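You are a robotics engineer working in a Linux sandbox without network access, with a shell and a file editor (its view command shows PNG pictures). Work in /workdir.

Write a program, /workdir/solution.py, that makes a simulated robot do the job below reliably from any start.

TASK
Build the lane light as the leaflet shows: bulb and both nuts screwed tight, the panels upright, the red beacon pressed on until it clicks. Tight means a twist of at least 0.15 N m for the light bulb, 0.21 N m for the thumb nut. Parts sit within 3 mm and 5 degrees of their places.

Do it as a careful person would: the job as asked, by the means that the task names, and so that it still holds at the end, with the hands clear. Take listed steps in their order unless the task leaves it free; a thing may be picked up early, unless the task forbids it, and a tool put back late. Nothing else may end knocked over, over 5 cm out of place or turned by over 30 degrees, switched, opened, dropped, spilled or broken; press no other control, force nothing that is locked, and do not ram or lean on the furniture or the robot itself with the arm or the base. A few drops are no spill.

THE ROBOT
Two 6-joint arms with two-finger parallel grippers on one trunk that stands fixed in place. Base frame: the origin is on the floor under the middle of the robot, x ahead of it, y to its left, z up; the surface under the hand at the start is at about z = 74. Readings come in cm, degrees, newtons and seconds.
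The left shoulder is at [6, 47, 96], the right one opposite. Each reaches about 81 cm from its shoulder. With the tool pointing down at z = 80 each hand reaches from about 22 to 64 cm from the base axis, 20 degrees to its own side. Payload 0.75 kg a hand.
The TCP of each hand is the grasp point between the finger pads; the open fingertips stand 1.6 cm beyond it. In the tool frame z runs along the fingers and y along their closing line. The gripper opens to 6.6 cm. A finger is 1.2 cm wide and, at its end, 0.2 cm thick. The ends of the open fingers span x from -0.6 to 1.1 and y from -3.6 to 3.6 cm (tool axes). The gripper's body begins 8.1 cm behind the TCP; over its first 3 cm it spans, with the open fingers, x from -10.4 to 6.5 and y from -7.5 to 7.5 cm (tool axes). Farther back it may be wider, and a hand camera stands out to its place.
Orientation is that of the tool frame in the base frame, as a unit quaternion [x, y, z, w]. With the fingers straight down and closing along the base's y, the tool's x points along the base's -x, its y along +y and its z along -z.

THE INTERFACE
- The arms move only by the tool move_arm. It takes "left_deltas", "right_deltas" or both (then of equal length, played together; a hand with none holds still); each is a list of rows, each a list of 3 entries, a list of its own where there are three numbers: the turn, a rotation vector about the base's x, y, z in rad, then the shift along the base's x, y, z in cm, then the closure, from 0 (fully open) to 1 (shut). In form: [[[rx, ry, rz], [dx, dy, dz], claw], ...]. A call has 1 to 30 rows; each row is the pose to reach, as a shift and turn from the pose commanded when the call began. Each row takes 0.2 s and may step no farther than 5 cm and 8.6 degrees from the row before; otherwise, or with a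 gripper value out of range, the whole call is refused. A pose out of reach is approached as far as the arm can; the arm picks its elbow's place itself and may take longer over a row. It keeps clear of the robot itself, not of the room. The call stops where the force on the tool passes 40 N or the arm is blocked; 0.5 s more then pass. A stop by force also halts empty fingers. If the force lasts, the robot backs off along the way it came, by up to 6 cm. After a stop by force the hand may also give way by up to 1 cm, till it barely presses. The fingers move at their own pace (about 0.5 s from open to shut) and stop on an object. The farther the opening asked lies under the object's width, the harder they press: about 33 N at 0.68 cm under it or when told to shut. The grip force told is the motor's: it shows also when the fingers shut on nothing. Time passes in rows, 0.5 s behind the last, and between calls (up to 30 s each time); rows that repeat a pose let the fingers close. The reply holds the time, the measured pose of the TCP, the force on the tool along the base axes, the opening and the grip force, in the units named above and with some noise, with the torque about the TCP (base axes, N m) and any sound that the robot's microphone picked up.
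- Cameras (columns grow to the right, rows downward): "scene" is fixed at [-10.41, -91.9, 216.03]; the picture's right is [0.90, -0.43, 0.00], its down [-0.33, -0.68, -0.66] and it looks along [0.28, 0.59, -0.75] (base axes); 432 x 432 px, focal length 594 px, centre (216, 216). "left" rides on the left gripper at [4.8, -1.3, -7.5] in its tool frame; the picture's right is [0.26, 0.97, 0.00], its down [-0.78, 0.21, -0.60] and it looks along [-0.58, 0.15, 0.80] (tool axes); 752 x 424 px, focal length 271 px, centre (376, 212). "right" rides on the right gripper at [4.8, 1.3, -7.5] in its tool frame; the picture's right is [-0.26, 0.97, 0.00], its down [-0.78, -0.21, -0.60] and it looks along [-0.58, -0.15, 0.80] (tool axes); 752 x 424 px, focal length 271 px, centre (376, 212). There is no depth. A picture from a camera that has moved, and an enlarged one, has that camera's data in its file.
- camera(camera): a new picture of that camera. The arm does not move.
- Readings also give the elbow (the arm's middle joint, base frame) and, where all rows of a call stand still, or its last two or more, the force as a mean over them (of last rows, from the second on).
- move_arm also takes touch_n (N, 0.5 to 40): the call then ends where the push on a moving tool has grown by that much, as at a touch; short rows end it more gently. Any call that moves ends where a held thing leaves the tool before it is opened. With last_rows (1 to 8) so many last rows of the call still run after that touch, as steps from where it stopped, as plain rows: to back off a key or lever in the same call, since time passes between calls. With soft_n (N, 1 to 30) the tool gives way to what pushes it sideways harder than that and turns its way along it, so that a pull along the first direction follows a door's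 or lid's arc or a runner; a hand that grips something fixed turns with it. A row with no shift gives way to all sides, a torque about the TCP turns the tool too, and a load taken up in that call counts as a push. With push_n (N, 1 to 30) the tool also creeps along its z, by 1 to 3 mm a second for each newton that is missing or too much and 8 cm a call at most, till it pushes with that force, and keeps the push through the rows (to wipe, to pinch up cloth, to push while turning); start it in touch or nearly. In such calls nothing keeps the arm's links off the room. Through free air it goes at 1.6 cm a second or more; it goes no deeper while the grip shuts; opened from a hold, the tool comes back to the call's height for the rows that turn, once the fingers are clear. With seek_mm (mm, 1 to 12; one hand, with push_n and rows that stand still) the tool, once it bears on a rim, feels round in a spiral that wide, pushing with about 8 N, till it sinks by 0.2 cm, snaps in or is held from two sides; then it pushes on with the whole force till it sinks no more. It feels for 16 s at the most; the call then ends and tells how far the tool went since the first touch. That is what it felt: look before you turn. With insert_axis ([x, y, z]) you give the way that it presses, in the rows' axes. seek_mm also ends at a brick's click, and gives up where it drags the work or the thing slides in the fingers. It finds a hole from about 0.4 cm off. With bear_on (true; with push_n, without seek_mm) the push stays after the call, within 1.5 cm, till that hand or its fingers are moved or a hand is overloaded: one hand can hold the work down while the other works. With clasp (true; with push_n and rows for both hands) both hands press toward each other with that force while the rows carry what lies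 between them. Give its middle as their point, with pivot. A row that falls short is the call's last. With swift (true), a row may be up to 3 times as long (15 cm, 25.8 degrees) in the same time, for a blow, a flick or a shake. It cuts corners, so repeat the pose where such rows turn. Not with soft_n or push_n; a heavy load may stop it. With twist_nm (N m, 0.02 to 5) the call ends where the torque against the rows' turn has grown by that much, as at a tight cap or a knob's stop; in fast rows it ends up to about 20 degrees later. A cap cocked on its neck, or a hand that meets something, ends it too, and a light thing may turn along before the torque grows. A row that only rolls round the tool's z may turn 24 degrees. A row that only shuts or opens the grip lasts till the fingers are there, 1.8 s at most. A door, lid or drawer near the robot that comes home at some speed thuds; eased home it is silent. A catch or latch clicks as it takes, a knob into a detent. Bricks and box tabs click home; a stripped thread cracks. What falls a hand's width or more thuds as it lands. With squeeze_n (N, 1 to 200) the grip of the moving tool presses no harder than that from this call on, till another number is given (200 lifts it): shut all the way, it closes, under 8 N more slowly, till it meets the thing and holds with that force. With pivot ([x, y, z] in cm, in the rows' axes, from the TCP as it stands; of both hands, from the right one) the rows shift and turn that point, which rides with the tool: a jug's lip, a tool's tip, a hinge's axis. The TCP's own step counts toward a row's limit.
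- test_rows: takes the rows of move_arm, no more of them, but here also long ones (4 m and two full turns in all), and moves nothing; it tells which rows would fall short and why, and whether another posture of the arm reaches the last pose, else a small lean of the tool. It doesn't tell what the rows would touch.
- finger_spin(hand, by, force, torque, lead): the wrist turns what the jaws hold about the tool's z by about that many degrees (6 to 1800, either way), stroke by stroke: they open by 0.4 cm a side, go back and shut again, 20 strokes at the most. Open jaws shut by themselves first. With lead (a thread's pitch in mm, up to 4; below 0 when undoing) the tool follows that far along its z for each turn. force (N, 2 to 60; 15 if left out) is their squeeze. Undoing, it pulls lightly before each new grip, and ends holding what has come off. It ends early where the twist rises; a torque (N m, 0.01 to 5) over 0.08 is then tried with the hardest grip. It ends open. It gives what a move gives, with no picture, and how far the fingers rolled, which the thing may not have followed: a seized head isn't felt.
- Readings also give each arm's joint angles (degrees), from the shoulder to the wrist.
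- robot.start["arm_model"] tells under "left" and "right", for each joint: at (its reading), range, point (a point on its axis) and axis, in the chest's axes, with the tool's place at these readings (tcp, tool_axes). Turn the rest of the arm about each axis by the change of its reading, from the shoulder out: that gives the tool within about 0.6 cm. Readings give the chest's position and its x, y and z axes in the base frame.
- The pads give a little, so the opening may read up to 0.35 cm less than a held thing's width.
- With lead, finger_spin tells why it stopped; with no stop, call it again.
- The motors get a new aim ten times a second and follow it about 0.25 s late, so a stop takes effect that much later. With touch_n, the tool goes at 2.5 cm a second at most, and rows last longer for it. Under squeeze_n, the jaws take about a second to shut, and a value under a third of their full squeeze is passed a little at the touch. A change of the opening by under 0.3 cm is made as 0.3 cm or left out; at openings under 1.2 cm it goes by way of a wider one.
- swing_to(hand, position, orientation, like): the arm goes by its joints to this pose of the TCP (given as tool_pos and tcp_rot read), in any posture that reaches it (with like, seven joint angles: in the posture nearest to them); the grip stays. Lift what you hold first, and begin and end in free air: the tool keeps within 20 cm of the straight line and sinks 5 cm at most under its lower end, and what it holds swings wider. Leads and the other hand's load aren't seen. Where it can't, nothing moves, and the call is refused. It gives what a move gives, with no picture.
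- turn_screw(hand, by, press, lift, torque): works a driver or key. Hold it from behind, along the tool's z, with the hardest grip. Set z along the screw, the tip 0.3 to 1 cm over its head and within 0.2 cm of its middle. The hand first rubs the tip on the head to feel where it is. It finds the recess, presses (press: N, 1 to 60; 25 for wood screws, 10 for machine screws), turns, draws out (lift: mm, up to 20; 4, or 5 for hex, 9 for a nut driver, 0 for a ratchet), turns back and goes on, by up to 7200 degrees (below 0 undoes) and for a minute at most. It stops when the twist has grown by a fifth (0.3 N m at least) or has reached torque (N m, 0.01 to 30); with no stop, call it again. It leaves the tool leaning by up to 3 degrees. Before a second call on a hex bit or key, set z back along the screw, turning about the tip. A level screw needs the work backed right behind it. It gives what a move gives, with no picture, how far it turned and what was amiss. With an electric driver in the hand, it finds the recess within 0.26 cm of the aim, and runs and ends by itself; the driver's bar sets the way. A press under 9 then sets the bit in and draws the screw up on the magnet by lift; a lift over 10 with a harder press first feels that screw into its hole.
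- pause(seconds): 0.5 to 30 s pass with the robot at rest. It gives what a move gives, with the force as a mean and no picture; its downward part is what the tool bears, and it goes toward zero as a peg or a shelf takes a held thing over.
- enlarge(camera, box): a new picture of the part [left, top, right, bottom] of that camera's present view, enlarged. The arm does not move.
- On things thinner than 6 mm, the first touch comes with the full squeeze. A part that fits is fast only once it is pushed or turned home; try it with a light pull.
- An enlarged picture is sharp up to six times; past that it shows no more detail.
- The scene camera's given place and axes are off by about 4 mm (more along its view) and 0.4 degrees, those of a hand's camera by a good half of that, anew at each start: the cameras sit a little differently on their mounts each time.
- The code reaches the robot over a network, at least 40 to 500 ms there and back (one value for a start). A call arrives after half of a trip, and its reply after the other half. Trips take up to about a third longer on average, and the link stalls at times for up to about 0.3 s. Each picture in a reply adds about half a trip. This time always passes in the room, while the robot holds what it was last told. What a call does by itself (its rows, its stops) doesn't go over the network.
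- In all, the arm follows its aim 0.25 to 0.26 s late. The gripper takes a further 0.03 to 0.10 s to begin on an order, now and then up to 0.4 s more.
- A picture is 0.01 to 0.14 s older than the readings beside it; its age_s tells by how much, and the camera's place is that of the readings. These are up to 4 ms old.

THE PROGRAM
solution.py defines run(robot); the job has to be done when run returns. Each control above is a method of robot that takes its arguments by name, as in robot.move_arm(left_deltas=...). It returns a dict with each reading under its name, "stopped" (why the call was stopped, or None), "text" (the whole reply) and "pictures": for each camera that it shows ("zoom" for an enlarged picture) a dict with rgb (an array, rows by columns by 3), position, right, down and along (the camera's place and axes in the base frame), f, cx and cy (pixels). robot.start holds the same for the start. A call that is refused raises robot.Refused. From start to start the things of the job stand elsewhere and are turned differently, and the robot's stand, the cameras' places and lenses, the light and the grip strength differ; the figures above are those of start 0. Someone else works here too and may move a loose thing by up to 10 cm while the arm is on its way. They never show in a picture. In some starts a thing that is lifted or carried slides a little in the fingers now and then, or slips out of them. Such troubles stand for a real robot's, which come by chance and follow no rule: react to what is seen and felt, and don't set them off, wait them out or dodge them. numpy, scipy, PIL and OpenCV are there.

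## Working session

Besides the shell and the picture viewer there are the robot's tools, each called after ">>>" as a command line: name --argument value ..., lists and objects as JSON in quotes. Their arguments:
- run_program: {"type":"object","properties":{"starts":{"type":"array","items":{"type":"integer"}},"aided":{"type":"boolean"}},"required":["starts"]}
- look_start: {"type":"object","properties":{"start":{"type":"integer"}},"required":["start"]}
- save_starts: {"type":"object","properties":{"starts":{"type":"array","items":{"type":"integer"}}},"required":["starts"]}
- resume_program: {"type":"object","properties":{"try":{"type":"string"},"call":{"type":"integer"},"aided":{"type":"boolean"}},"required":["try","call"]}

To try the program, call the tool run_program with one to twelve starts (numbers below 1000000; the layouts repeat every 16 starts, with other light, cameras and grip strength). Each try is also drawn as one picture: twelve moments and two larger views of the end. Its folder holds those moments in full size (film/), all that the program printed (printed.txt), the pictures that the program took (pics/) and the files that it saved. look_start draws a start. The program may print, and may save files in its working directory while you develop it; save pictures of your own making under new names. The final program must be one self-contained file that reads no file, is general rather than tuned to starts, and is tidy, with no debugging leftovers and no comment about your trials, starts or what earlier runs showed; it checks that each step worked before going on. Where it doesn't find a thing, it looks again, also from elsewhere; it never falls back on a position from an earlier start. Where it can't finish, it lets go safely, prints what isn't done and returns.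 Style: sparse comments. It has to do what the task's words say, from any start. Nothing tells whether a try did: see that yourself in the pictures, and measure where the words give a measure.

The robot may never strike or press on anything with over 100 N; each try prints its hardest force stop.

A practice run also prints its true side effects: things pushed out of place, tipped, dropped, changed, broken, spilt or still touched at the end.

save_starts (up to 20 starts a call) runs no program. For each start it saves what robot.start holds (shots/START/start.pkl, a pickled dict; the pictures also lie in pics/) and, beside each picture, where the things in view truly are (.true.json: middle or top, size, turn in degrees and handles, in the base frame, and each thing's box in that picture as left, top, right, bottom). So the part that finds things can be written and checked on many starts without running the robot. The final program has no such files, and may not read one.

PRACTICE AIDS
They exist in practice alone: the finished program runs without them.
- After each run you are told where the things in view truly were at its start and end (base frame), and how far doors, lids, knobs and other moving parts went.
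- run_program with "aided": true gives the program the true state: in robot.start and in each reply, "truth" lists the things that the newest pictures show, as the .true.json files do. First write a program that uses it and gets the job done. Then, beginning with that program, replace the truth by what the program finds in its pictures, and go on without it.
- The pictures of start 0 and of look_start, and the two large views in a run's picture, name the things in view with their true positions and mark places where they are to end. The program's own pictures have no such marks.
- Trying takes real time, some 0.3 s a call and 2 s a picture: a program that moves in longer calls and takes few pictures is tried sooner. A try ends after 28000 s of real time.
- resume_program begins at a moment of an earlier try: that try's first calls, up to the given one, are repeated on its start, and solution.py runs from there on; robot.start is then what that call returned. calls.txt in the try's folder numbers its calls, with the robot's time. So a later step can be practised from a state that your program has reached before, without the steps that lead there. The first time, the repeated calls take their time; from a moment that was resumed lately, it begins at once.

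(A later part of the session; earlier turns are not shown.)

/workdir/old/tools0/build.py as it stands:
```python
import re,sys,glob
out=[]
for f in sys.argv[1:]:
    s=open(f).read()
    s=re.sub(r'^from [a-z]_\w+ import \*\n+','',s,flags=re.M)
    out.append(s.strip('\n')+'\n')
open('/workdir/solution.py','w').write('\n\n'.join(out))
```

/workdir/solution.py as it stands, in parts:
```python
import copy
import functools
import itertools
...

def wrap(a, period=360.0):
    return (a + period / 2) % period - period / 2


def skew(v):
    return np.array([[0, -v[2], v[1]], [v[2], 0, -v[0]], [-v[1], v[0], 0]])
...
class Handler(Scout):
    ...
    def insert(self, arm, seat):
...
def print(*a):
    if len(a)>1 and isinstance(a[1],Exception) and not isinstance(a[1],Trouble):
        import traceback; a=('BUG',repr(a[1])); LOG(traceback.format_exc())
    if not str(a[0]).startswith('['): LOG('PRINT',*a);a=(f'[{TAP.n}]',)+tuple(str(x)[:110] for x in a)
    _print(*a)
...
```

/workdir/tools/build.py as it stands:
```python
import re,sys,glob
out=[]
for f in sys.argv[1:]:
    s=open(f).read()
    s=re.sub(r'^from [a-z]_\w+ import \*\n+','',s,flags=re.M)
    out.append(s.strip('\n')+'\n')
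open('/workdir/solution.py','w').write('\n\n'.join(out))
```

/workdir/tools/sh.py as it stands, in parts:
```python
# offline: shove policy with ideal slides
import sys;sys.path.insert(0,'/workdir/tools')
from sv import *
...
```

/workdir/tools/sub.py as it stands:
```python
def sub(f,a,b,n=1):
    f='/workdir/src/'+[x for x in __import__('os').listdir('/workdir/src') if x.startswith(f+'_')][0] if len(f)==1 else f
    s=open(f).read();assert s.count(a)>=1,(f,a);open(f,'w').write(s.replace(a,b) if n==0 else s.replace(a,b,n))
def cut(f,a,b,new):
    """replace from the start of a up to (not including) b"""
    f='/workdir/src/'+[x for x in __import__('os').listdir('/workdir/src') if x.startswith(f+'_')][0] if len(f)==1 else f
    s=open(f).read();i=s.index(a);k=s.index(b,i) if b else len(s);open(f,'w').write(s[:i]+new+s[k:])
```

View /tmp/m.png

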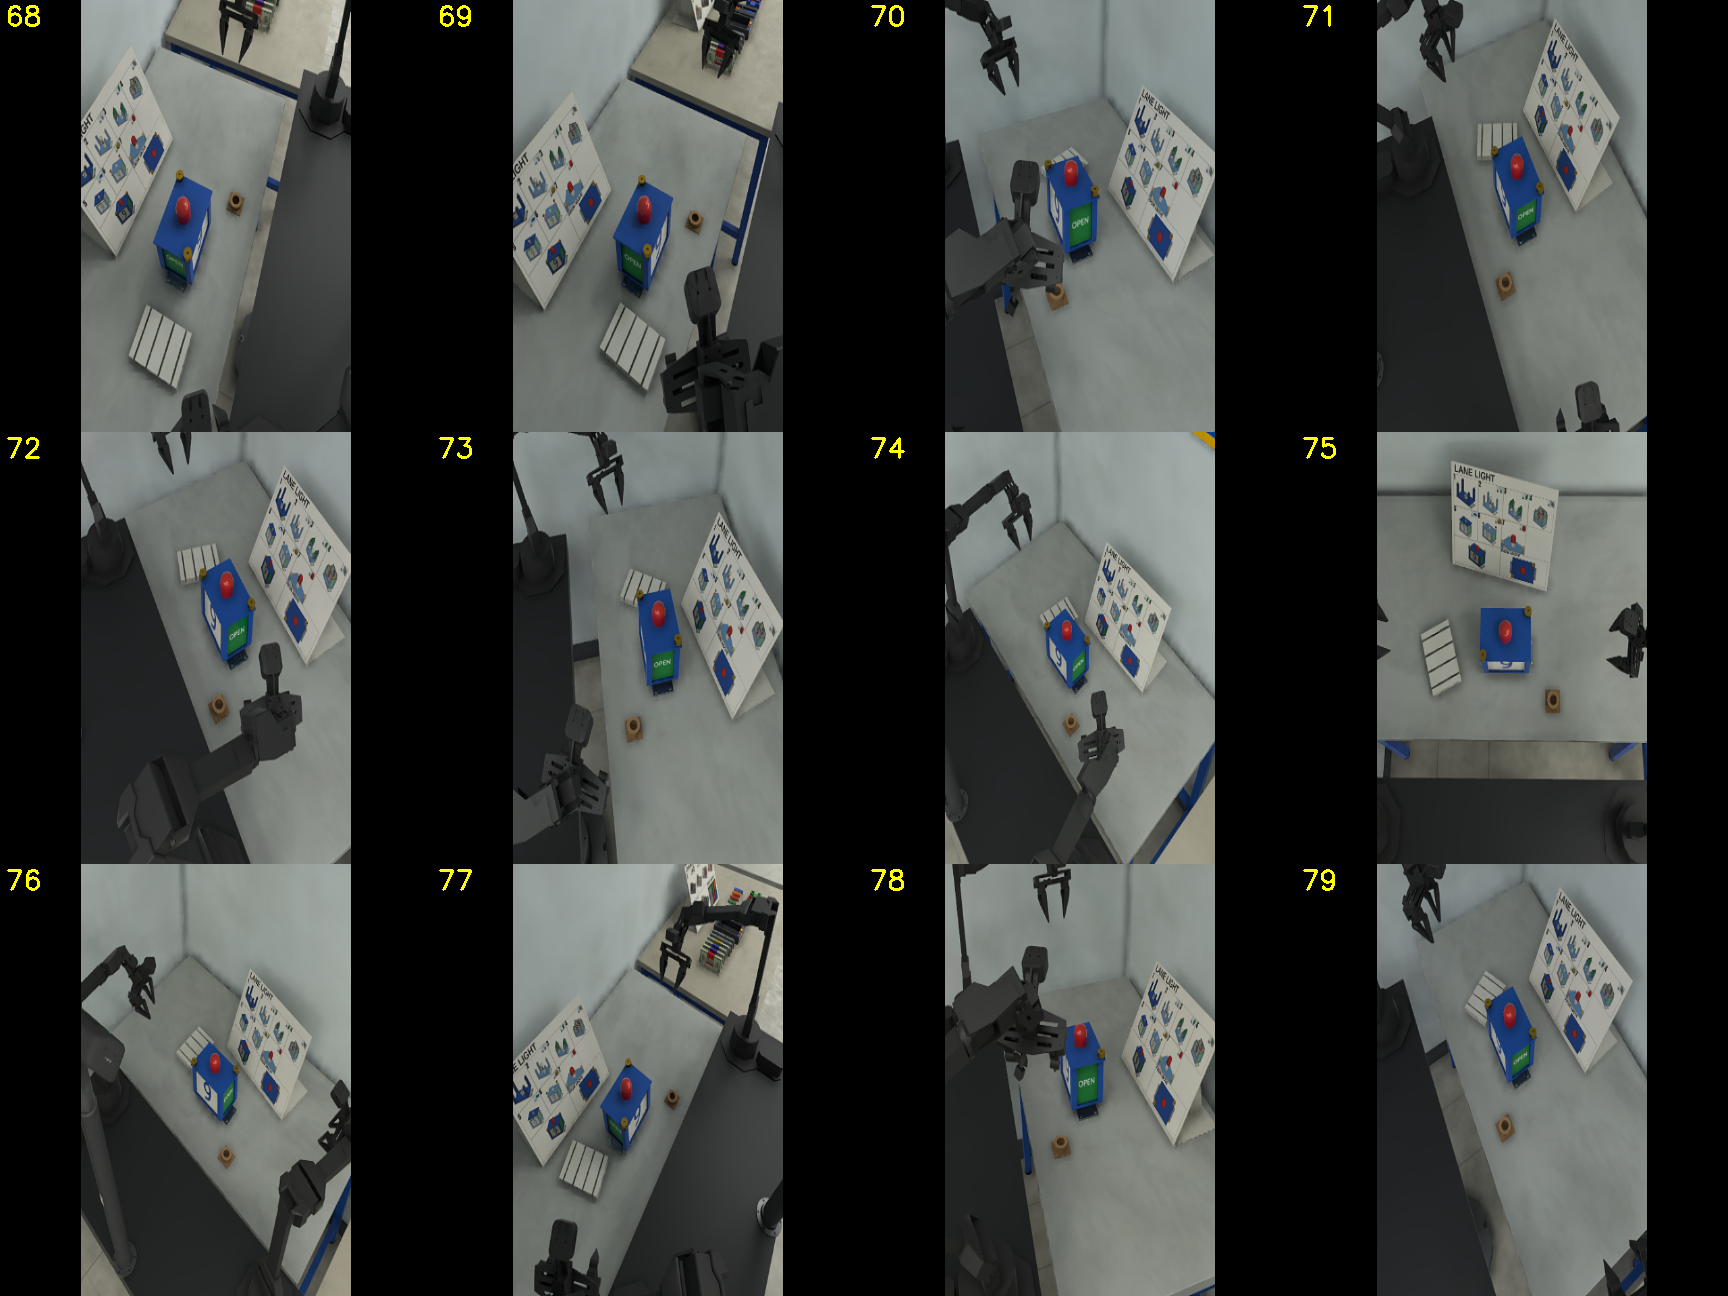

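```bash
cd /workdir && cat src/d_vision.py src/e_kin.py src/h_sight.py
```

```text
from c_parts import *


# ---------------------------------------------------------------- pictures

GAMMA = 2.2
BLEED = 0.28
HUES = {BLUE: 0, GREEN: 1, RED: 2, BRASS: 3, WOOD: 3, DARK: 4, MAROON: 4}


def hues(rgb):
    """How blue, green, red, yellow and dark each white-balanced colour is."""
    r, g, b = np.moveaxis(rgb, -1, 0)
    return np.stack([(b - np.maximum(r, 0.8 * g)) / (b + r + 14), (g - np.maximum(r, 0.9 * b)) / (g + r + 14),
                     (r - np.maximum(g, b)) / (r + g + 14), (0.5 * (r + g) - b) / (0.5 * (r + g) + b + 14),
                     -0.6 * np.log(r + g + b + 30)], -1)


def painted(rgb, paint):
    blue, green, red, yellow, dark = np.moveaxis(hues(rgb), -1, 0)
    return {BLUE: blue > 0.2, GREEN: green > 0.1, RED: (red > 0.25) & (rgb[..., 1] < 1.5 * rgb[..., 2] + 10),
            BRASS: (yellow > 0.24) & (red < 0.2), WOOD: (yellow > 0.12) & (yellow < 0.4) & (red > 0.05) & (red < 0.25),
            WHITE: (np.ptp(rgb, axis=-1) < 0.25 * rgb.mean(-1)) & (rgb.mean(-1) > 60)}[paint]


def balance(rgb):
    """Channel gains that make the table a neutral grey."""
    pixels = rgb[::3, ::3].reshape(-1, 3).astype(float) + 1
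    light = pixels.mean(1)
    plain = (np.ptp(pixels, axis=1) < 0.3 * light) & (light > 0.55 * np.percentile(light, 90))
    grey = np.median(pixels[plain] if plain.sum() > 50 else pixels, axis=0)
    return grey.mean() / grey


class Picture:
    def __init__(self, data, gains):
        rgb = data["rgb"] * gains
        rgb *= 140 / (np.percentile(rgb[::3, ::3].max(2), 80) + 1)
        self.linear = cv2.GaussianBlur((rgb / 128).astype(np.float32) ** GAMMA, (0, 0), 0.7)
        self.f, self.centre = float(data["f"]), np.array([data["cx"], data["cy"]], float)
        self.size = np.array(self.linear.shape[1::-1])
        axes = np.array([data["right"], data["down"], data["along"]], float).T
        self.told = pose(data["position"], Rotation.from_matrix(axes).as_matrix())

    def shrunk(self, k):
        small, k = copy.copy(self), int(max(1, k))
        small.f, small.centre, small.size = self.f / k, self.centre / k, self.size // k
        small.linear = cv2.resize(self.linear[:small.size[1] * k, :small.size[0] * k], small.size.tolist(),
                                  interpolation=cv2.INTER_AREA)
        return small

    def pixel(self, P):
        return self.centre + self.f * P[..., :2] / np.maximum(P[..., 2:], 0.1)

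    def ray(self, uv):
        xy = (np.asarray(uv, float) - self.centre) / self.f
        return unit(np.concatenate([xy, np.ones_like(xy[..., :1])], -1))

    def within(self, uv, margin=0):
        return ((uv > margin) & (uv < self.size - margin)).all(-1)

    def colour(self, uv):
        grid = (uv - 0.5).astype(np.float32).reshape(len(uv), -1, 2)
        linear = cv2.remap(self.linear, grid, None, cv2.INTER_LINEAR, borderMode=cv2.BORDER_REPLICATE)
        return 128 * linear.reshape(uv.shape[:-1] + (3,)) ** (1 / GAMMA)

    @property
    def rgb(self):
        return 128 * self.linear ** (1 / GAMMA)


def cast(bodies, rays):
    """First hit of camera rays among (shape, pose in the camera) pairs: distance, paint, index."""
    depth, paint, owner = np.full(len(rays), 1e4), np.full(len(rays), NOTHING), np.full(len(rays), -1)
    for n, (shape, T) in enumerate(bodies):
        middle = apply(T, shape.middle)
        near = np.nonzero(middle @ middle - np.maximum(rays @ middle, 0) ** 2 < shape.radius ** 2)[0]
        if len(near):
            d, p = shape.cast(inv(T)[:3, 3], rays[near] @ T[:3, :3])
            first = d < depth[near]
            depth[near[first]], paint[near[first]], owner[near[first]] = d[first], p[first], n
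    return depth, paint, owner


class Edges:
    """The edges of one part that a picture should show, with the paints on their two sides."""

    def __init__(self, picture, shape, T, others=(), spacing=5.0, clear=3.0):
        self.picture = picture
        points, tangents = shape.outline(inv(T)[:3, 3], spacing / picture.f)
        P = apply(T, points)
        uv = picture.pixel(P)
        along = picture.pixel(apply(T, points + 0.01 * tangents)) - uv
        keep = picture.within(uv, 4) & (P[:, 2] > 2) & (norm(along, axis=1) > 0.0012 * picture.f / norm(P, axis=1))
        points, P, uv, normal = points[keep], P[keep], uv[keep], unit(along[keep])[:, ::-1] * [1, -1]
        bodies = [(shape, T), *others]
        sides = np.array([-clear, -0.3, 0.3, clear])
        probes = picture.ray(uv + sides[:, None, None] * normal).reshape(-1, 3)
        depth, paint, owner = (a.reshape(4, -1) for a in cast(bodies, probes))
        far = norm(P, axis=1)
        own = ((owner[1:3] == 0) & (depth[1:3] < far + 1.5)).any(0)
        faint = (paint[1] == paint[2]) & (paint[0] == paint[3]) & (owner[1] != owner[2]) & (np.abs(depth[1] - depth[2]) > 1.5)
        in_front = np.isin(paint[1:3], (BRASS, RED)).any(0) & (depth > far + 2)
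        keep = own & ((paint[1] != paint[2]) & (paint[0] != paint[3]) | faint) & ((paint != FINGER) | in_front).all(0)
        keep &= (cast(bodies, unit(P))[0] > far - 0.25) & ((owner[1:3] == 0) & (paint[1:3] != GLARE)).any(0)
        self.points, self.normal, self.paints, self.faint = points[keep], normal[keep], paint[1:3, keep].T, faint[keep]
        self.wanted = np.zeros((len(self.points), 5))
        for paint, channel in *HUES.items(), (MAROON, HUES[RED]):
            self.wanted[:, channel] += 1.0 * (self.paints[:, 1] == paint) - (self.paints[:, 0] == paint)
        self.tinted = np.abs(self.wanted).sum(1) > 0

    def strength(self, uv, offsets):
        """How well the picture shows each edge (0 to 1) when it is moved by these pixel offsets."""
        at = uv[:, None] + offsets
        a, b = (self.picture.colour(at + s * self.normal[:, None]) for s in (-2.5, 2.5))
        tint = np.einsum("nok,nk->no", hues(b) - hues(a), self.wanted) / 0.35
        light = np.abs(np.log((b.sum(-1) + 30) / (a.sum(-1) + 30))) / 0.2
        return np.where(self.tinted[:, None], np.clip(tint, 0, 1), 0.6 * np.clip(light, 0, 1)) * self.picture.within(at)

    def search(self, T, reach):
        """The three likeliest places of each edge along its normal, and their weights."""
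        self.uv = self.picture.pixel(apply(T, self.points))
        steps = np.arange(-int(reach) - 4, int(reach) + 5.0)
        profile = self.picture.colour(self.uv[:, None] + steps[:, None] * self.normal[:, None])
        linear = (profile / 128) ** GAMMA
        slope = norm(linear[:, 2:] - linear[:, :-2], axis=2)
        left, mid, right = slope[:, 1:-3], slope[:, 2:-2], slope[:, 3:-1]
        tint = hues(profile)
        tint = np.einsum("nok,nk->no", tint[:, 6:] + tint[:, 5:-1] - tint[:, :-6] - tint[:, 1:-5], self.wanted) / 2
        light = norm(profile[:, 4:-2] - profile[:, 2:-4], axis=2) / (norm(profile[:, 3:-3], axis=2) + 25)
        score = np.where(self.tinted[:, None], np.clip((tint - 0.1) / 0.25, 0, 1) * np.clip(light / 0.06, 0, 1),
                         0.7 * np.clip((light - 0.022) / 0.06, 0, 1))
        score = score * (mid >= left) * (mid > right) * (1 + 0.05 * light)
        offset = steps[3:-3] + np.clip(0.5 * (left - right) / np.minimum(left + right - 2 * mid, -1e-6), -0.5, 0.5)
        offset -= BLEED * self.wanted[:, :4].sum(1, keepdims=True)
        best = np.argsort(-score, axis=1)[:, :3]
        self.found, self.score = np.take_along_axis(offset, best, 1), np.take_along_axis(score, best, 1)

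    def misfit(self, T, scale):
        """Residuals in pixels, robust weights, and the Jacobian for a nudge of T."""
        P = apply(T, self.points)
        error = ((self.picture.pixel(P) - self.uv) * self.normal).sum(1)[:, None] - self.found
        weight = self.score / (1 + (error / scale) ** 2) ** 2
        pick = np.arange(len(P)), weight.argmax(1)
        grad = np.c_[self.normal, -(self.normal * P[:, :2]).sum(1) / P[:, 2]] * self.picture.f / P[:, 2:]
        return error[pick], weight[pick], np.c_[grad, np.cross(P - T[:3, 3], grad)]


class Fit:
    def __init__(self, T, info=np.zeros((6, 6)), count=0, shown=0, surprise=0.0):
        self.T, self.info, self.count, self.shown, self.surprise = T, info, count, shown, surprise
        self.share, self.merit = count / max(shown, 1), count - 0.5 * shown - 0.3 * surprise
        self.good = self.share > 0.6 and count >= 14 and surprise < 40


def fit(picture, shape, T, mean, prior, others, reaches):
    """Pose of a part in the camera, starting from T; `prior` is the information matrix about `mean`."""
    for reach in reaches:
        edges = Edges(picture, shape, T, others, spacing=7.0 if reach > 5 else 5.0)
        if len(edges.points) < 5:
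            return Fit(T)
        edges.search(T, reach)
        for shrink in (0.7, 0.55, 0.45, 0.4, 0.4):
            error, weight, J = edges.misfit(T, reach * shrink)
            weight = weight / (0.6 * reach) ** 2
            info = (J.T * weight) @ J
            T = nudged(T, -np.linalg.solve(info + prior, (J.T * weight) @ error + prior @ between(mean, T)))
    good, offset = (np.abs(error) < 1.3) & (weight > 0.01), between(mean, T)
    return Fit(T, info, int(good.sum()), int((good | ~edges.faint).sum()), offset @ prior @ offset)


def slide(picture, shape, T, others, reach, tries=3):
    """Scores and pixel offsets, of up to `reach`, at which the part's edges match best."""
    edges = Edges(picture, shape, T, others, spacing=8.0)
    if len(edges.points) < 6:
        return []
    grid = np.arange(-(reach // 2), reach // 2 + 1) * 2.0
    offsets = np.stack(np.meshgrid(grid, grid), -1).reshape(-1, 2)
    score, found = edges.strength(picture.pixel(apply(T, edges.points)), offsets).mean(0), []
    for _ in range(tries):
        if score.max() > 0:
            found.append((score.max(), offsets[score.argmax()]))
            score[norm(offsets - found[-1][1], axis=1) < 5] = -1
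    return found


def locate(picture, shape, T, S, others):
    """The best fit of a part that is expected at T with covariance S, from several beginnings."""
    middle, prior = apply(T, shape.middle), np.linalg.inv(S)
    far = norm(middle)
    picture = picture.shrunk(picture.f / far / shape.detail)
    across = np.eye(3) - np.outer(middle, middle) / far ** 2
    doubt = max(np.trace(across @ (L @ S @ L.T)[:3, :3]) for L in map(lever, shape.corners @ T[:3, :3].T)) ** 0.5
    reach, starts = 2.5 * doubt * picture.f / far, [T]
    if reach > 7:
        small = picture.shrunk(min(reach / 14, picture.f * shape.radius / far / 30))
        uv = small.pixel(middle)
        for _, offset in slide(small, shape, T, others, min(reach * small.f / picture.f, 50)):
            starts.append(turned(T, np.cross(small.ray(uv), small.ray(uv + offset)), np.zeros(3)))
        starts = [fit(small, shape, start, T, prior, others, (9, 5)).T for start in starts]
    best = max((fit(picture, shape, start, T, prior, others, (6, 4, 2.5)) for start in starts), key=lambda f: f.merit)
    rng = np.random.default_rng(0)
    for _ in range(10):
        if not 0.3 < best.share < 0.93:
            break
        jolt = np.linalg.cholesky(np.linalg.inv(prior / 2 + best.info / (5 * best.count))) @ rng.normal(size=6)
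        best = max(best, fit(picture, shape, nudged(best.T, jolt), T, prior, others, (10, 6, 4, 2.5)), key=lambda f: f.merit)
    return best


def coated(picture, kind, T, others):
    """The share of a part's visible surface that has its paint; all of it where little is visible."""
    shape = kind.shape
    rays = unit(apply(T, shape.middle) + shape.radius * np.random.default_rng(0).uniform(-1, 1, (1500, 3)))
    _, paint, owner = cast([(shape, T), *others], rays)
    uv = picture.pixel(rays[(owner == 0) & (paint == kind.paint)])
    uv, whole = uv[picture.within(uv)], (cast([(shape, T)], rays)[1] == kind.paint).sum()
    return painted(picture.colour(uv), kind.paint).mean() if len(uv) > 0.3 * whole else 1.0
from d_vision import *


# ---------------------------------------------------------------- kinematics

JOINTS = [0, 1, 3, 4, 5, 6]
LONGEST = 59.9


class Chain:
    """Forward and inverse kinematics of one arm, with angles in degrees."""

    def __init__(self, model, chest):
        at = np.array(model["at"])[JOINTS]
        self.limits = np.array(model["range"])[JOINTS]
        self.axes = unit(np.array(model["axis"])[JOINTS])
        self.points = np.array(model["point"])[JOINTS] + chest
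        self.tool = pose(np.array(model["tcp"]) + chest, Rotation.from_matrix(np.array(model["tool_axes"]).T).as_matrix())
        self.tool, self.axes, self.points = self.frames(-at)
        self.axes = np.round(self.axes)
        self.tool[:3, :3] = np.round(self.tool[:3, :3])
        self.shoulder = self.points[1]
        self.points[:, 1] = self.tool[1, 3] = self.shoulder[1]
        self.points[0, 0] = self.shoulder[0]
        self.points[[3, 5], 0] = self.tool[0, 3] = self.points[4, 0]
        self.upper, self.fore = (self.points[b] - self.points[a] for a, b in ((1, 2), (2, 4)))
        self.hand = norm(self.tool[:3, 3] - self.points[4])

    def frames(self, q):
        """The tool's pose, and each joint's axis and a point on it."""
        R, p, axes, points = np.eye(3), np.zeros(3), [], []
        for axis, point, angle in zip(self.axes, self.points, rad(q)):
            axes.append(R @ axis)
            points.append(R @ point + p)
            R = R @ rot(axis * angle)
            p = points[-1] - R @ point
        return pose(p, R) @ self.tool, np.array(axes), np.array(points)

    def forward(self, q):
        return self.frames(q)[0]

    def jacobian(self, q, point):
        _, axes, points = self.frames(q)
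        return rad(np.hstack([np.cross(axes, point - points), axes]).T)

    def weight(self, q):
        """Gravity's torque on each joint, in N m."""
        T, axes, points = self.frames(q)
        masses = [(points[[1, 2]].mean(0), 0.8, 2), (points[[2, 4]].mean(0), 0.75, 4),
                  (0.55 * points[4] + 0.45 * T[:3, 3] - 0.8 * T[:3, 0], 0.85, 6)]
        return sum(-0.0981 * kg * np.cross(axes, p - points)[:, 2] * (np.arange(6) < n) for p, kg, n in masses)

    def solve(self, T):
        """Elbow-up joint angles for one tool pose or a stack of them, and the degrees left to the nearest limit."""
        wrist = T[..., :3, 3] - self.hand * T[..., :3, 2] - self.shoulder
        d, a, b = norm(wrist, axis=-1), norm(self.upper), norm(self.fore)
        heading = np.arctan2(wrist[..., 1], wrist[..., 0])
        rise = np.arcsin(wrist[..., 2] / d) + np.arccos(np.clip((a * a + d * d - b * b) / (2 * a * d), -1, 1))
        bend = np.pi - np.arccos(np.clip((a * a + b * b - d * d) / (2 * a * b), -1, 1))
        shoulder = np.arctan2(self.upper[2], self.upper[0]) - rise
        pitch = np.arctan2(self.fore[2], self.fore[0]) - (rise - bend)
        R = Rotation.from_euler("ZY", np.stack([heading, pitch], -1).reshape(-1, 2)).inv().as_matrix()
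        R = R.reshape(T[..., :3, :3].shape) @ T[..., :3, :3]
        s = self.axes[0, 2]
        q = deg(np.stack([s * heading, shoulder, pitch - shoulder, s * np.arctan2(R[..., 1, 2], R[..., 0, 2]),
                          np.arccos(np.clip(R[..., 2, 2], -1, 1)), s * np.arctan2(R[..., 2, 1], -R[..., 2, 0])], -1))
        room = np.minimum(q - self.limits[:, 0], self.limits[:, 1] - q).min(-1) - 4
        return q, np.minimum.reduce([room, q[..., 4] - 15, 8 * (LONGEST - d), 3 * (d - 22)])

    def links(self, q):
        T, axes, points = self.frames(q)
        bodies = [(HAND, T), (WRIST, turned(T, -rad(q[5]) * axes[5], points[5]))]
        for shape, a, b in ((UPPER_ARM, 1, 2), (FOREARM, 2, 4)):
            z = unit(points[b] - points[a])
            bodies.append((shape, pose(points[a], np.array([np.cross(axes[1], z), axes[1], z]).T)))
        return bodies
from g_arm import *


# ---------------------------------------------------------------- sight

BENCH = np.array([[15.0, -58.0], [82.0, 62.0]])
FINEST = 27  # pixels per cm


def guesses(picture, camera, kind, rest, place, doubt, others):
    """The four poses, resting so and within `doubt` of a place, at which a part's edges match best."""
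    eye, tries = camera[:3, 3], []
    small = picture.shrunk(picture.f / norm(place - eye) * kind.shape.radius / 36)
    for yaw in np.arange(0, 360 if 20 < lean_of(rest) < 175 else kind.period or 1, 10 if kind.shape.radius > 8 else 15):
        T = flat(0, 0, yaw) @ rest
        anchor = apply(T, kind.anchor)
        along = lambda ray: shifted(T, eye + ray * (anchor[2] - eye[2]) / ray[2] - anchor)
        for score, offset in slide(small, kind.shape, inv(camera) @ along(place - eye), others, doubt * small.f / norm(place - eye), 1):
            tries.append((score, along(camera[:3, :3] @ small.ray(small.pixel(apply(inv(camera), place)) + offset))))
    return [T for _, T in sorted(tries, key=lambda t: -t[0])[:4]]


class Sight:
    """The cameras, and what is known of the arms and the things."""

    def __init__(self, robot):
        self.robot, self.belief = robot, Belief()
        self.arms = [Arm(robot, self.belief, name) for name in ("left", "right")]
        self.scene = Eye(self.belief, "scene", robot.start["pictures"]["scene"])
        kinds = [LAMP, RACK, HOLDER, ROOF, BEACON, BULB, NUT, NUT, *PANELS, LEAFLET]
        self.things = [Thing(self.belief, kind) for kind in kinds]
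        self.lamp, self.rack, self.holder, self.roof, self.beacon, self.bulb = self.things[:6]
        self.nuts, self.panels, self.leaflet = self.things[6:8], self.things[8:12], self.things[12]
        self.cup = Seat(self.holder, pose(UP * (0.3 + GLOBE)), 1.7, 0, [-UP * GLOBE], within(0.1, 0.3, 1.5, 9))
        self.parked, self.bench = set(), BENCH

    @property
    def brink(self):
        """The x of the table's near edge."""
        return self.lamp.pose[0, 3] - APRON

    def shoot(self, eye, points=None, pad=1.5):
        """A picture, enlarged round the given points; None if they are out of view."""
        box, size = None, eye.plain.size
        if points is not None:
            P = apply(inv(eye.pose), points)
            uv, pad = eye.plain.pixel(P), pad * eye.plain.f / max(P[:, 2].min(), 3)
            lo, hi = np.maximum(uv.min(0) - pad, 0), np.minimum(uv.max(0) + pad, size)
            if (hi - lo < 2.2 * pad).any() and not eye.plain.within(uv).any():
                return None
            part = max(((hi - lo) / size).max(), 1 / 6, eye.plain.f / (FINEST * max(P[:, 2].mean(), 3)))
            corner = np.clip((lo + hi - part * size) / 2, 0, size * (1 - part))
            box = np.r_[corner, corner + part * size].tolist() if part < 0.8 else None
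        if box:
            return Picture(self.robot.enlarge(camera=eye.name, box=box)["pictures"]["zoom"], eye.gains)
        return Picture(self.robot.camera(camera=eye.name)["pictures"][eye.name], eye.gains)

    def blockers(self, eye, thing):
        bodies = [(t.kind.shape, t.pose) for t in self.things if t.known and t is not thing]
        for arm in self.arms:
            bodies += [(finger_hulls(arm.gap, grow=0.1), arm.pose)] if arm is eye.arm else arm.bodies()
        return [(shape, inv(eye.pose) @ T) for shape, T in bodies]

    def expected(self, eye, picture, body, shape):
        T, J = relative(eye, body)
        middle = apply(T, shape.middle)
        far = norm(middle)
        S = J @ self.belief.P @ J.T + spread(0.012 + 0.0002 * far, 0.08)
        S[:3, :3] += np.outer(middle, middle) * (0.002 + 0.3 * far / (picture.f * shape.radius)) ** 2
        if shape.glossy and body.parent is eye.arm is not None:  # seen edge-on
            S += twice(T[:3, :3]) @ spread([1.5, 0, 1.5], [0, 15, 0]) @ twice(T[:3, :3].T)
        return T, J, S

    def match(self, eye, picture, body, shape, others):
        """Fits a body's edges within what the filter allows, without changing the filter."""
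        T, _, S = self.expected(eye, picture, body, shape)
        return locate(picture, shape, T, S, others)

    def learn(self, eye, picture, body, shape, found):
        T, J, S = self.expected(eye, picture, body, shape)
        doubt = max(0.82 - found.share, 0) * (body is self.lamp)
        self.belief.update(J, S + spread(0.8 * doubt, 4 * doubt), between(T, found.T), found.info)

    def measure(self, eye, picture, thing):
        if picture is None:
            return Fit(None)
        shape, others = thing.kind.shape, self.blockers(eye, thing)
        found = self.match(eye, picture, thing, shape, others)
        if found.share < 0.8 and found.shown > (25 if thing.carried else 40):
            trusted = self.belief.P.copy()
            if thing is self.lamp or thing.fitted:
                self.belief.P *= 9
            else:
                thing.loosen(thing.give(4))
            wider = self.match(eye, picture, thing, shape, others)
            if wider.good and wider.count > 1.15 * found.count and wider.share > 0.7:
                found = wider
            else:
                self.belief.P = trusted
        if found.good:
            self.learn(eye, picture, thing, shape, found)
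        return found

    def look(self, eye, things, points=None, pad=1.5):
        """Measures these things, in this order, in a new picture."""
        picture = self.shoot(eye, points, pad)
        return [self.measure(eye, picture, thing) for thing in things]

    def outline(self, thing):
        return apply(thing.pose, thing.kind.shape.corners)

    def calibrate(self, arm):
        """Finds how the hand's camera sits, from the fingertips."""
        for gap in (0.6, 3.0):
            arm.grip(gap)
            picture = self.shoot(arm.eye, apply(arm.pose, [(0, -2, 1.6), (0, 2, 1.6), (0, 0, -1)]), 1.0)
            fingers = finger_hulls(arm.gap, DARK)
            found = self.match(arm.eye, picture, arm, fingers, ())
            if found.good:
                self.learn(arm.eye, picture, arm, fingers, found)

    def spots(self, eye, picture, thing, kind, near):
        """Places on the table, the likeliest first, where a patch of the kind's paint and size stands out."""
        hidden = np.zeros(picture.size[::-1], np.uint8)
        for shape, T in self.blockers(eye, thing):
            for middle, half in zip(shape.middles, shape.halves) if not shape.hulls else ():
                P = apply(T, middle + half * np.array(list(itertools.product((-1, 1), repeat=3))))
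                if P[:, 2].min() > 3:
                    cv2.fillConvexPoly(hidden, cv2.convexHull(picture.pixel(P).astype(np.int32)), 1)
        axes = [np.arange(lo, hi, np.clip(kind.size / 3, 0.6, 1.5)) for lo, hi in BENCH.T]
        places = np.stack(np.meshgrid(*axes, apply(kind.resting(0, 0, 0), kind.anchor)[2]), -1).reshape(-1, 3)
        P = apply(inv(eye.pose), places)
        keep = picture.within(picture.pixel(P)) & (P[:, 2] > 5)
        places, P, angle = places[keep], P[keep], np.arange(12)[:, None] * np.pi / 6
        if not len(P):
            return []
        e1 = unit(np.cross(P, [0, 1, 0]))
        ring = kind.size * (np.cos(angle) * e1[:, None] + np.sin(angle) * np.cross(unit(P), e1)[:, None])
        uvs = [picture.pixel(P[:, None] + k * ring) for k in (np.resize([0.7, 0.45], 12)[:, None], 1.4)]
        inner, outer = (picture.colour(uv) for uv in uvs)
        cells = [np.clip(uv.astype(int), 0, picture.size - 1) for uv in uvs]
        seen = picture.within(uvs[0]) & (hidden[cells[0][..., 1], cells[0][..., 0]] == 0)
        inside = painted(inner, kind.paint)
        if kind.paint == WHITE:
            seen &= painted(outer, WHITE) | ~inside
            votes = np.where(inside, np.clip(np.log((inner.sum(-1) + 9) / (outer.sum(-1) + 9)) / 0.2, -1, 1), -1)
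        else:
            votes = 1.0 * inside - 0.6 * painted(outer, kind.paint) * (hidden[cells[1][..., 1], cells[1][..., 0]] == 0)
        score, found = (votes * seen).sum(1) / np.maximum(seen.sum(1), 8), []
        if near is not None:
            score *= np.where(norm(places - near, axis=1) < 15, 1, 0.6)
        while score.max() > (0.1 if kind is FULL_RACK else 0.22) and len(found) < 4:
            found.append(places[score.argmax()])
            score[norm(places - found[-1], axis=1) < 1.5 + 1.2 * kind.size] = 0
        return found

    def find(self, eye, picture, thing, near=None):
        """Searches a picture for a thing on the table. One that was lost `near` a place may lie any way up, or be propped up."""
        kind, thing.known = FULL_RACK if thing is self.rack else thing.kind, False
        shape, best, rests = kind.shape, None, [(rest, on_table(0.8, 7)) for rest in kind.rests]
        for turn in range(0, 360, 60) if kind is ROOF else ():
            rests.append((pose(UP * 1.6, rot_z(turn) @ rot_y(12) @ rot_z(-turn)), spread(0.8, 7)))
        for place in self.spots(eye, picture, thing, kind, near):
            doubt = 1.0 + 0.6 * kind.size
            close = self.shoot(eye, place[None], norm(shape.corners - kind.anchor, axis=1).max() + doubt / 2)
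            camera, others = eye.pose, self.blockers(eye, thing)
            for n, (rest, play) in enumerate(rests[:1] if near is None else rests):
                for T in guesses(close, camera, kind, rest, place, doubt, others):
                    thing.put(None, T, play)
                    found = self.match(eye, close, thing, shape, others)
                    whole, T = len(Edges(close, shape, found.T).points), camera @ found.T
                    merit = found.share * min(1, found.shown / (0.6 * whole + 1)) ** 0.5 - 0.03 * (n > 0) - 0.07 * (n >= len(kind.rests))
                    if found.good and merit > (best[0] if best else 0.62) and coated(close, kind, found.T, others) > 1.35 - merit:
                        best = merit, kind.settled(T) if n < len(kind.rests) else T, play, close
                        if merit > 0.88:
                            break
            if best and best[0] > 0.72:
                break
        if best:
            _, T, play, close = best
            thing.put(None, T, play)
            thing.known = True
            found = self.match(eye, close, thing, shape, self.blockers(eye, thing))
            thing.loosen(spread([20, 20, 0.15 * (thing is self.lamp)], [0, 0, 20]))
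            self.learn(eye, close, thing, shape, found)
        return bool(best)
```

```bash
cd /workdir && python3 tools/build.py src/[a-z]_*.py && python3 -m py_compile solution.py && wc solution.py && (python3 -m pyflakes solution.py 2>&1 | head); python3 - <<'E'
import ast,re,collections
s=open('/workdir/solution.py').read()
t=ast.parse(s)
words=collections.Counter(re.findall(r'\w+',s))
names=set()
for n in ast.walk(t):
    if isinstance(n,(ast.FunctionDef,ast.ClassDef)): names.add(n.name)
for n in t.body:
    if isinstance(n,ast.Assign):
        for x in ast.walk(n):
            if isinstance(x,ast.Name) and isinstance(x.ctx,ast.Store): names.add(x.id)
loads=collections.Counter([x.id for x in ast.walk(t) if isinstance(x,ast.Name) and isinstance(x.ctx,ast.Load)]+[x.attr for x in ast.walk(t) if isinstance(x,ast.Attribute) and isinstance(x.ctx,ast.Load)])
print('unused',[n for n in names if not loads[n]])
print('unused attrs',{x.attr for x in ast.walk(t) if isinstance(x,ast.Attribute) and isinstance(x.ctx,ast.Store) and not loads[x.attr]})
for f in ast.walk(t):
    if isinstance(f,ast.FunctionDef):
        st={x.id for x in ast.walk(f) if isinstance(x,ast.Name) and isinstance(x.ctx,ast.Store)}|{a.arg for a in f.args.args}
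        ld={x.id for x in ast.walk(f) if isinstance(x,ast.Name) and isinstance(x.ctx,ast.Load)}
        u=st-ld-{'_','self'}
        if u: print(f.name,u)
top=[n.name for n in t.body if isinstance(n,(ast.FunctionDef,ast.ClassDef))]
print('dups',[n for n,c in collections.Counter(top).items() if c>1])
print('longest',max(map(len,s.split('\n'))))
E
grep -n "#" solution.py; grep -n -i "print\|open(\|truth\|pickle\|trial\|start [0-9]" solution.py
```

```text
  2349  15470 123954 solution.py
python3.13: No module named pyflakes
unused ['run', 'wrap']
unused attrs set()
painted {'dark'}
dups []
longest 151
16:# ---------------------------------------------------------------- geometry
115:# ---------------------------------------------------------------- shapes
259:# ---------------------------------------------------------------- the kit and the robot
267:APRON = 22.0  # of table in front of the lamp's middle
415:# ---------------------------------------------------------------- pictures
632:# ---------------------------------------------------------------- kinematics
707:# ---------------------------------------------------------------- belief
815:# ---------------------------------------------------------------- arms
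987:# ---------------------------------------------------------------- sight
990:FINEST = 27  # pixels per cm
1053:        if shape.glossy and body.parent is eye.arm is not None:  # seen edge-on
1172:# ---------------------------------------------------------------- planning
1175:ROOM = Shape([slab(70, 150, 0, TABLE, NOTHING, x=70 - APRON), slab(90, 20, 0, 200, NOTHING, y=86)])  # about the lamp
1176:DETOUR = 50  # the price of a relay that only brings a part nearer
1478:# ---------------------------------------------------------------- getting about and finding things
1568:# ---------------------------------------------------------------- taking and leaving parts
1570:TWIST_DOUBT = 0.12  # N m, the joints' friction in a reading
1864:# ---------------------------------------------------------------- fallen parts
2049:            prices = prices + 12 * norm(holds - gripped, axis=(1, 2))  # a skew grip would wrench the rack round
2148:# ---------------------------------------------------------------- the job
303:    """A panel with the same print, given by its strokes, on both faces. `tint` is the colour of either the print or its ground."""
1891:        """Takes the print over to the face that the camera sees."""
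2327:                print("setback:", trouble)
2349:    print("Not done: " + ", ".join(missing) if missing else "The lane light is built.")
```

```bash
cd /workdir && python3 - <<'E'
import sys; sys.path.insert(0,'/workdir/tools')
from sub import *
sub('a','''def wrap(a, period=360.0):
    return (a + period / 2) % period - period / 2


''','')
sub('d',"blue, green, red, yellow, dark = np","blue, green, red, yellow, _ = np")
sub('a','import copy\n','''"""Builds the lane light: bulb, side panels, number panels, roof, thumb nuts, beacon.

The edges of the parts' models are fitted to the pictures, and one filter tracks the parts, the cameras and the arms' errors.
Lengths are in cm; poses are 4 x 4 matrices.
"""

import copy
''')
E
python3 tools/build.py src/[a-z]_*.py && python3 -m py_compile solution.py && head -20 solution.py && tail -5 solution.py && cp solution.py old/solution_clean_040.py && cp -r src old/src_040
```

```text
"""Builds the lane light: bulb, side panels, number panels, roof, thumb nuts, beacon.

The edges of the parts' models are fitted to the pictures, and one filter tracks the parts, the cameras and the arms' errors.
Lengths are in cm; poses are 4 x 4 matrices.
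"""

import copy
import functools
import itertools

import cv2
import numpy as np
from scipy.spatial import ConvexHull
from scipy.spatial.transform import Rotation

TABLE = 74.0
UP = np.array([0.0, 0.0, 1.0])
DOWN = np.diag([-1.0, 1.0, -1.0])
rad, deg, norm = np.radians, np.degrees, np.linalg.norm



def run(robot):
    missing = Job(robot).build()
    print("Not done: " + ", ".join(missing) if missing else "The lane light is built.")
```

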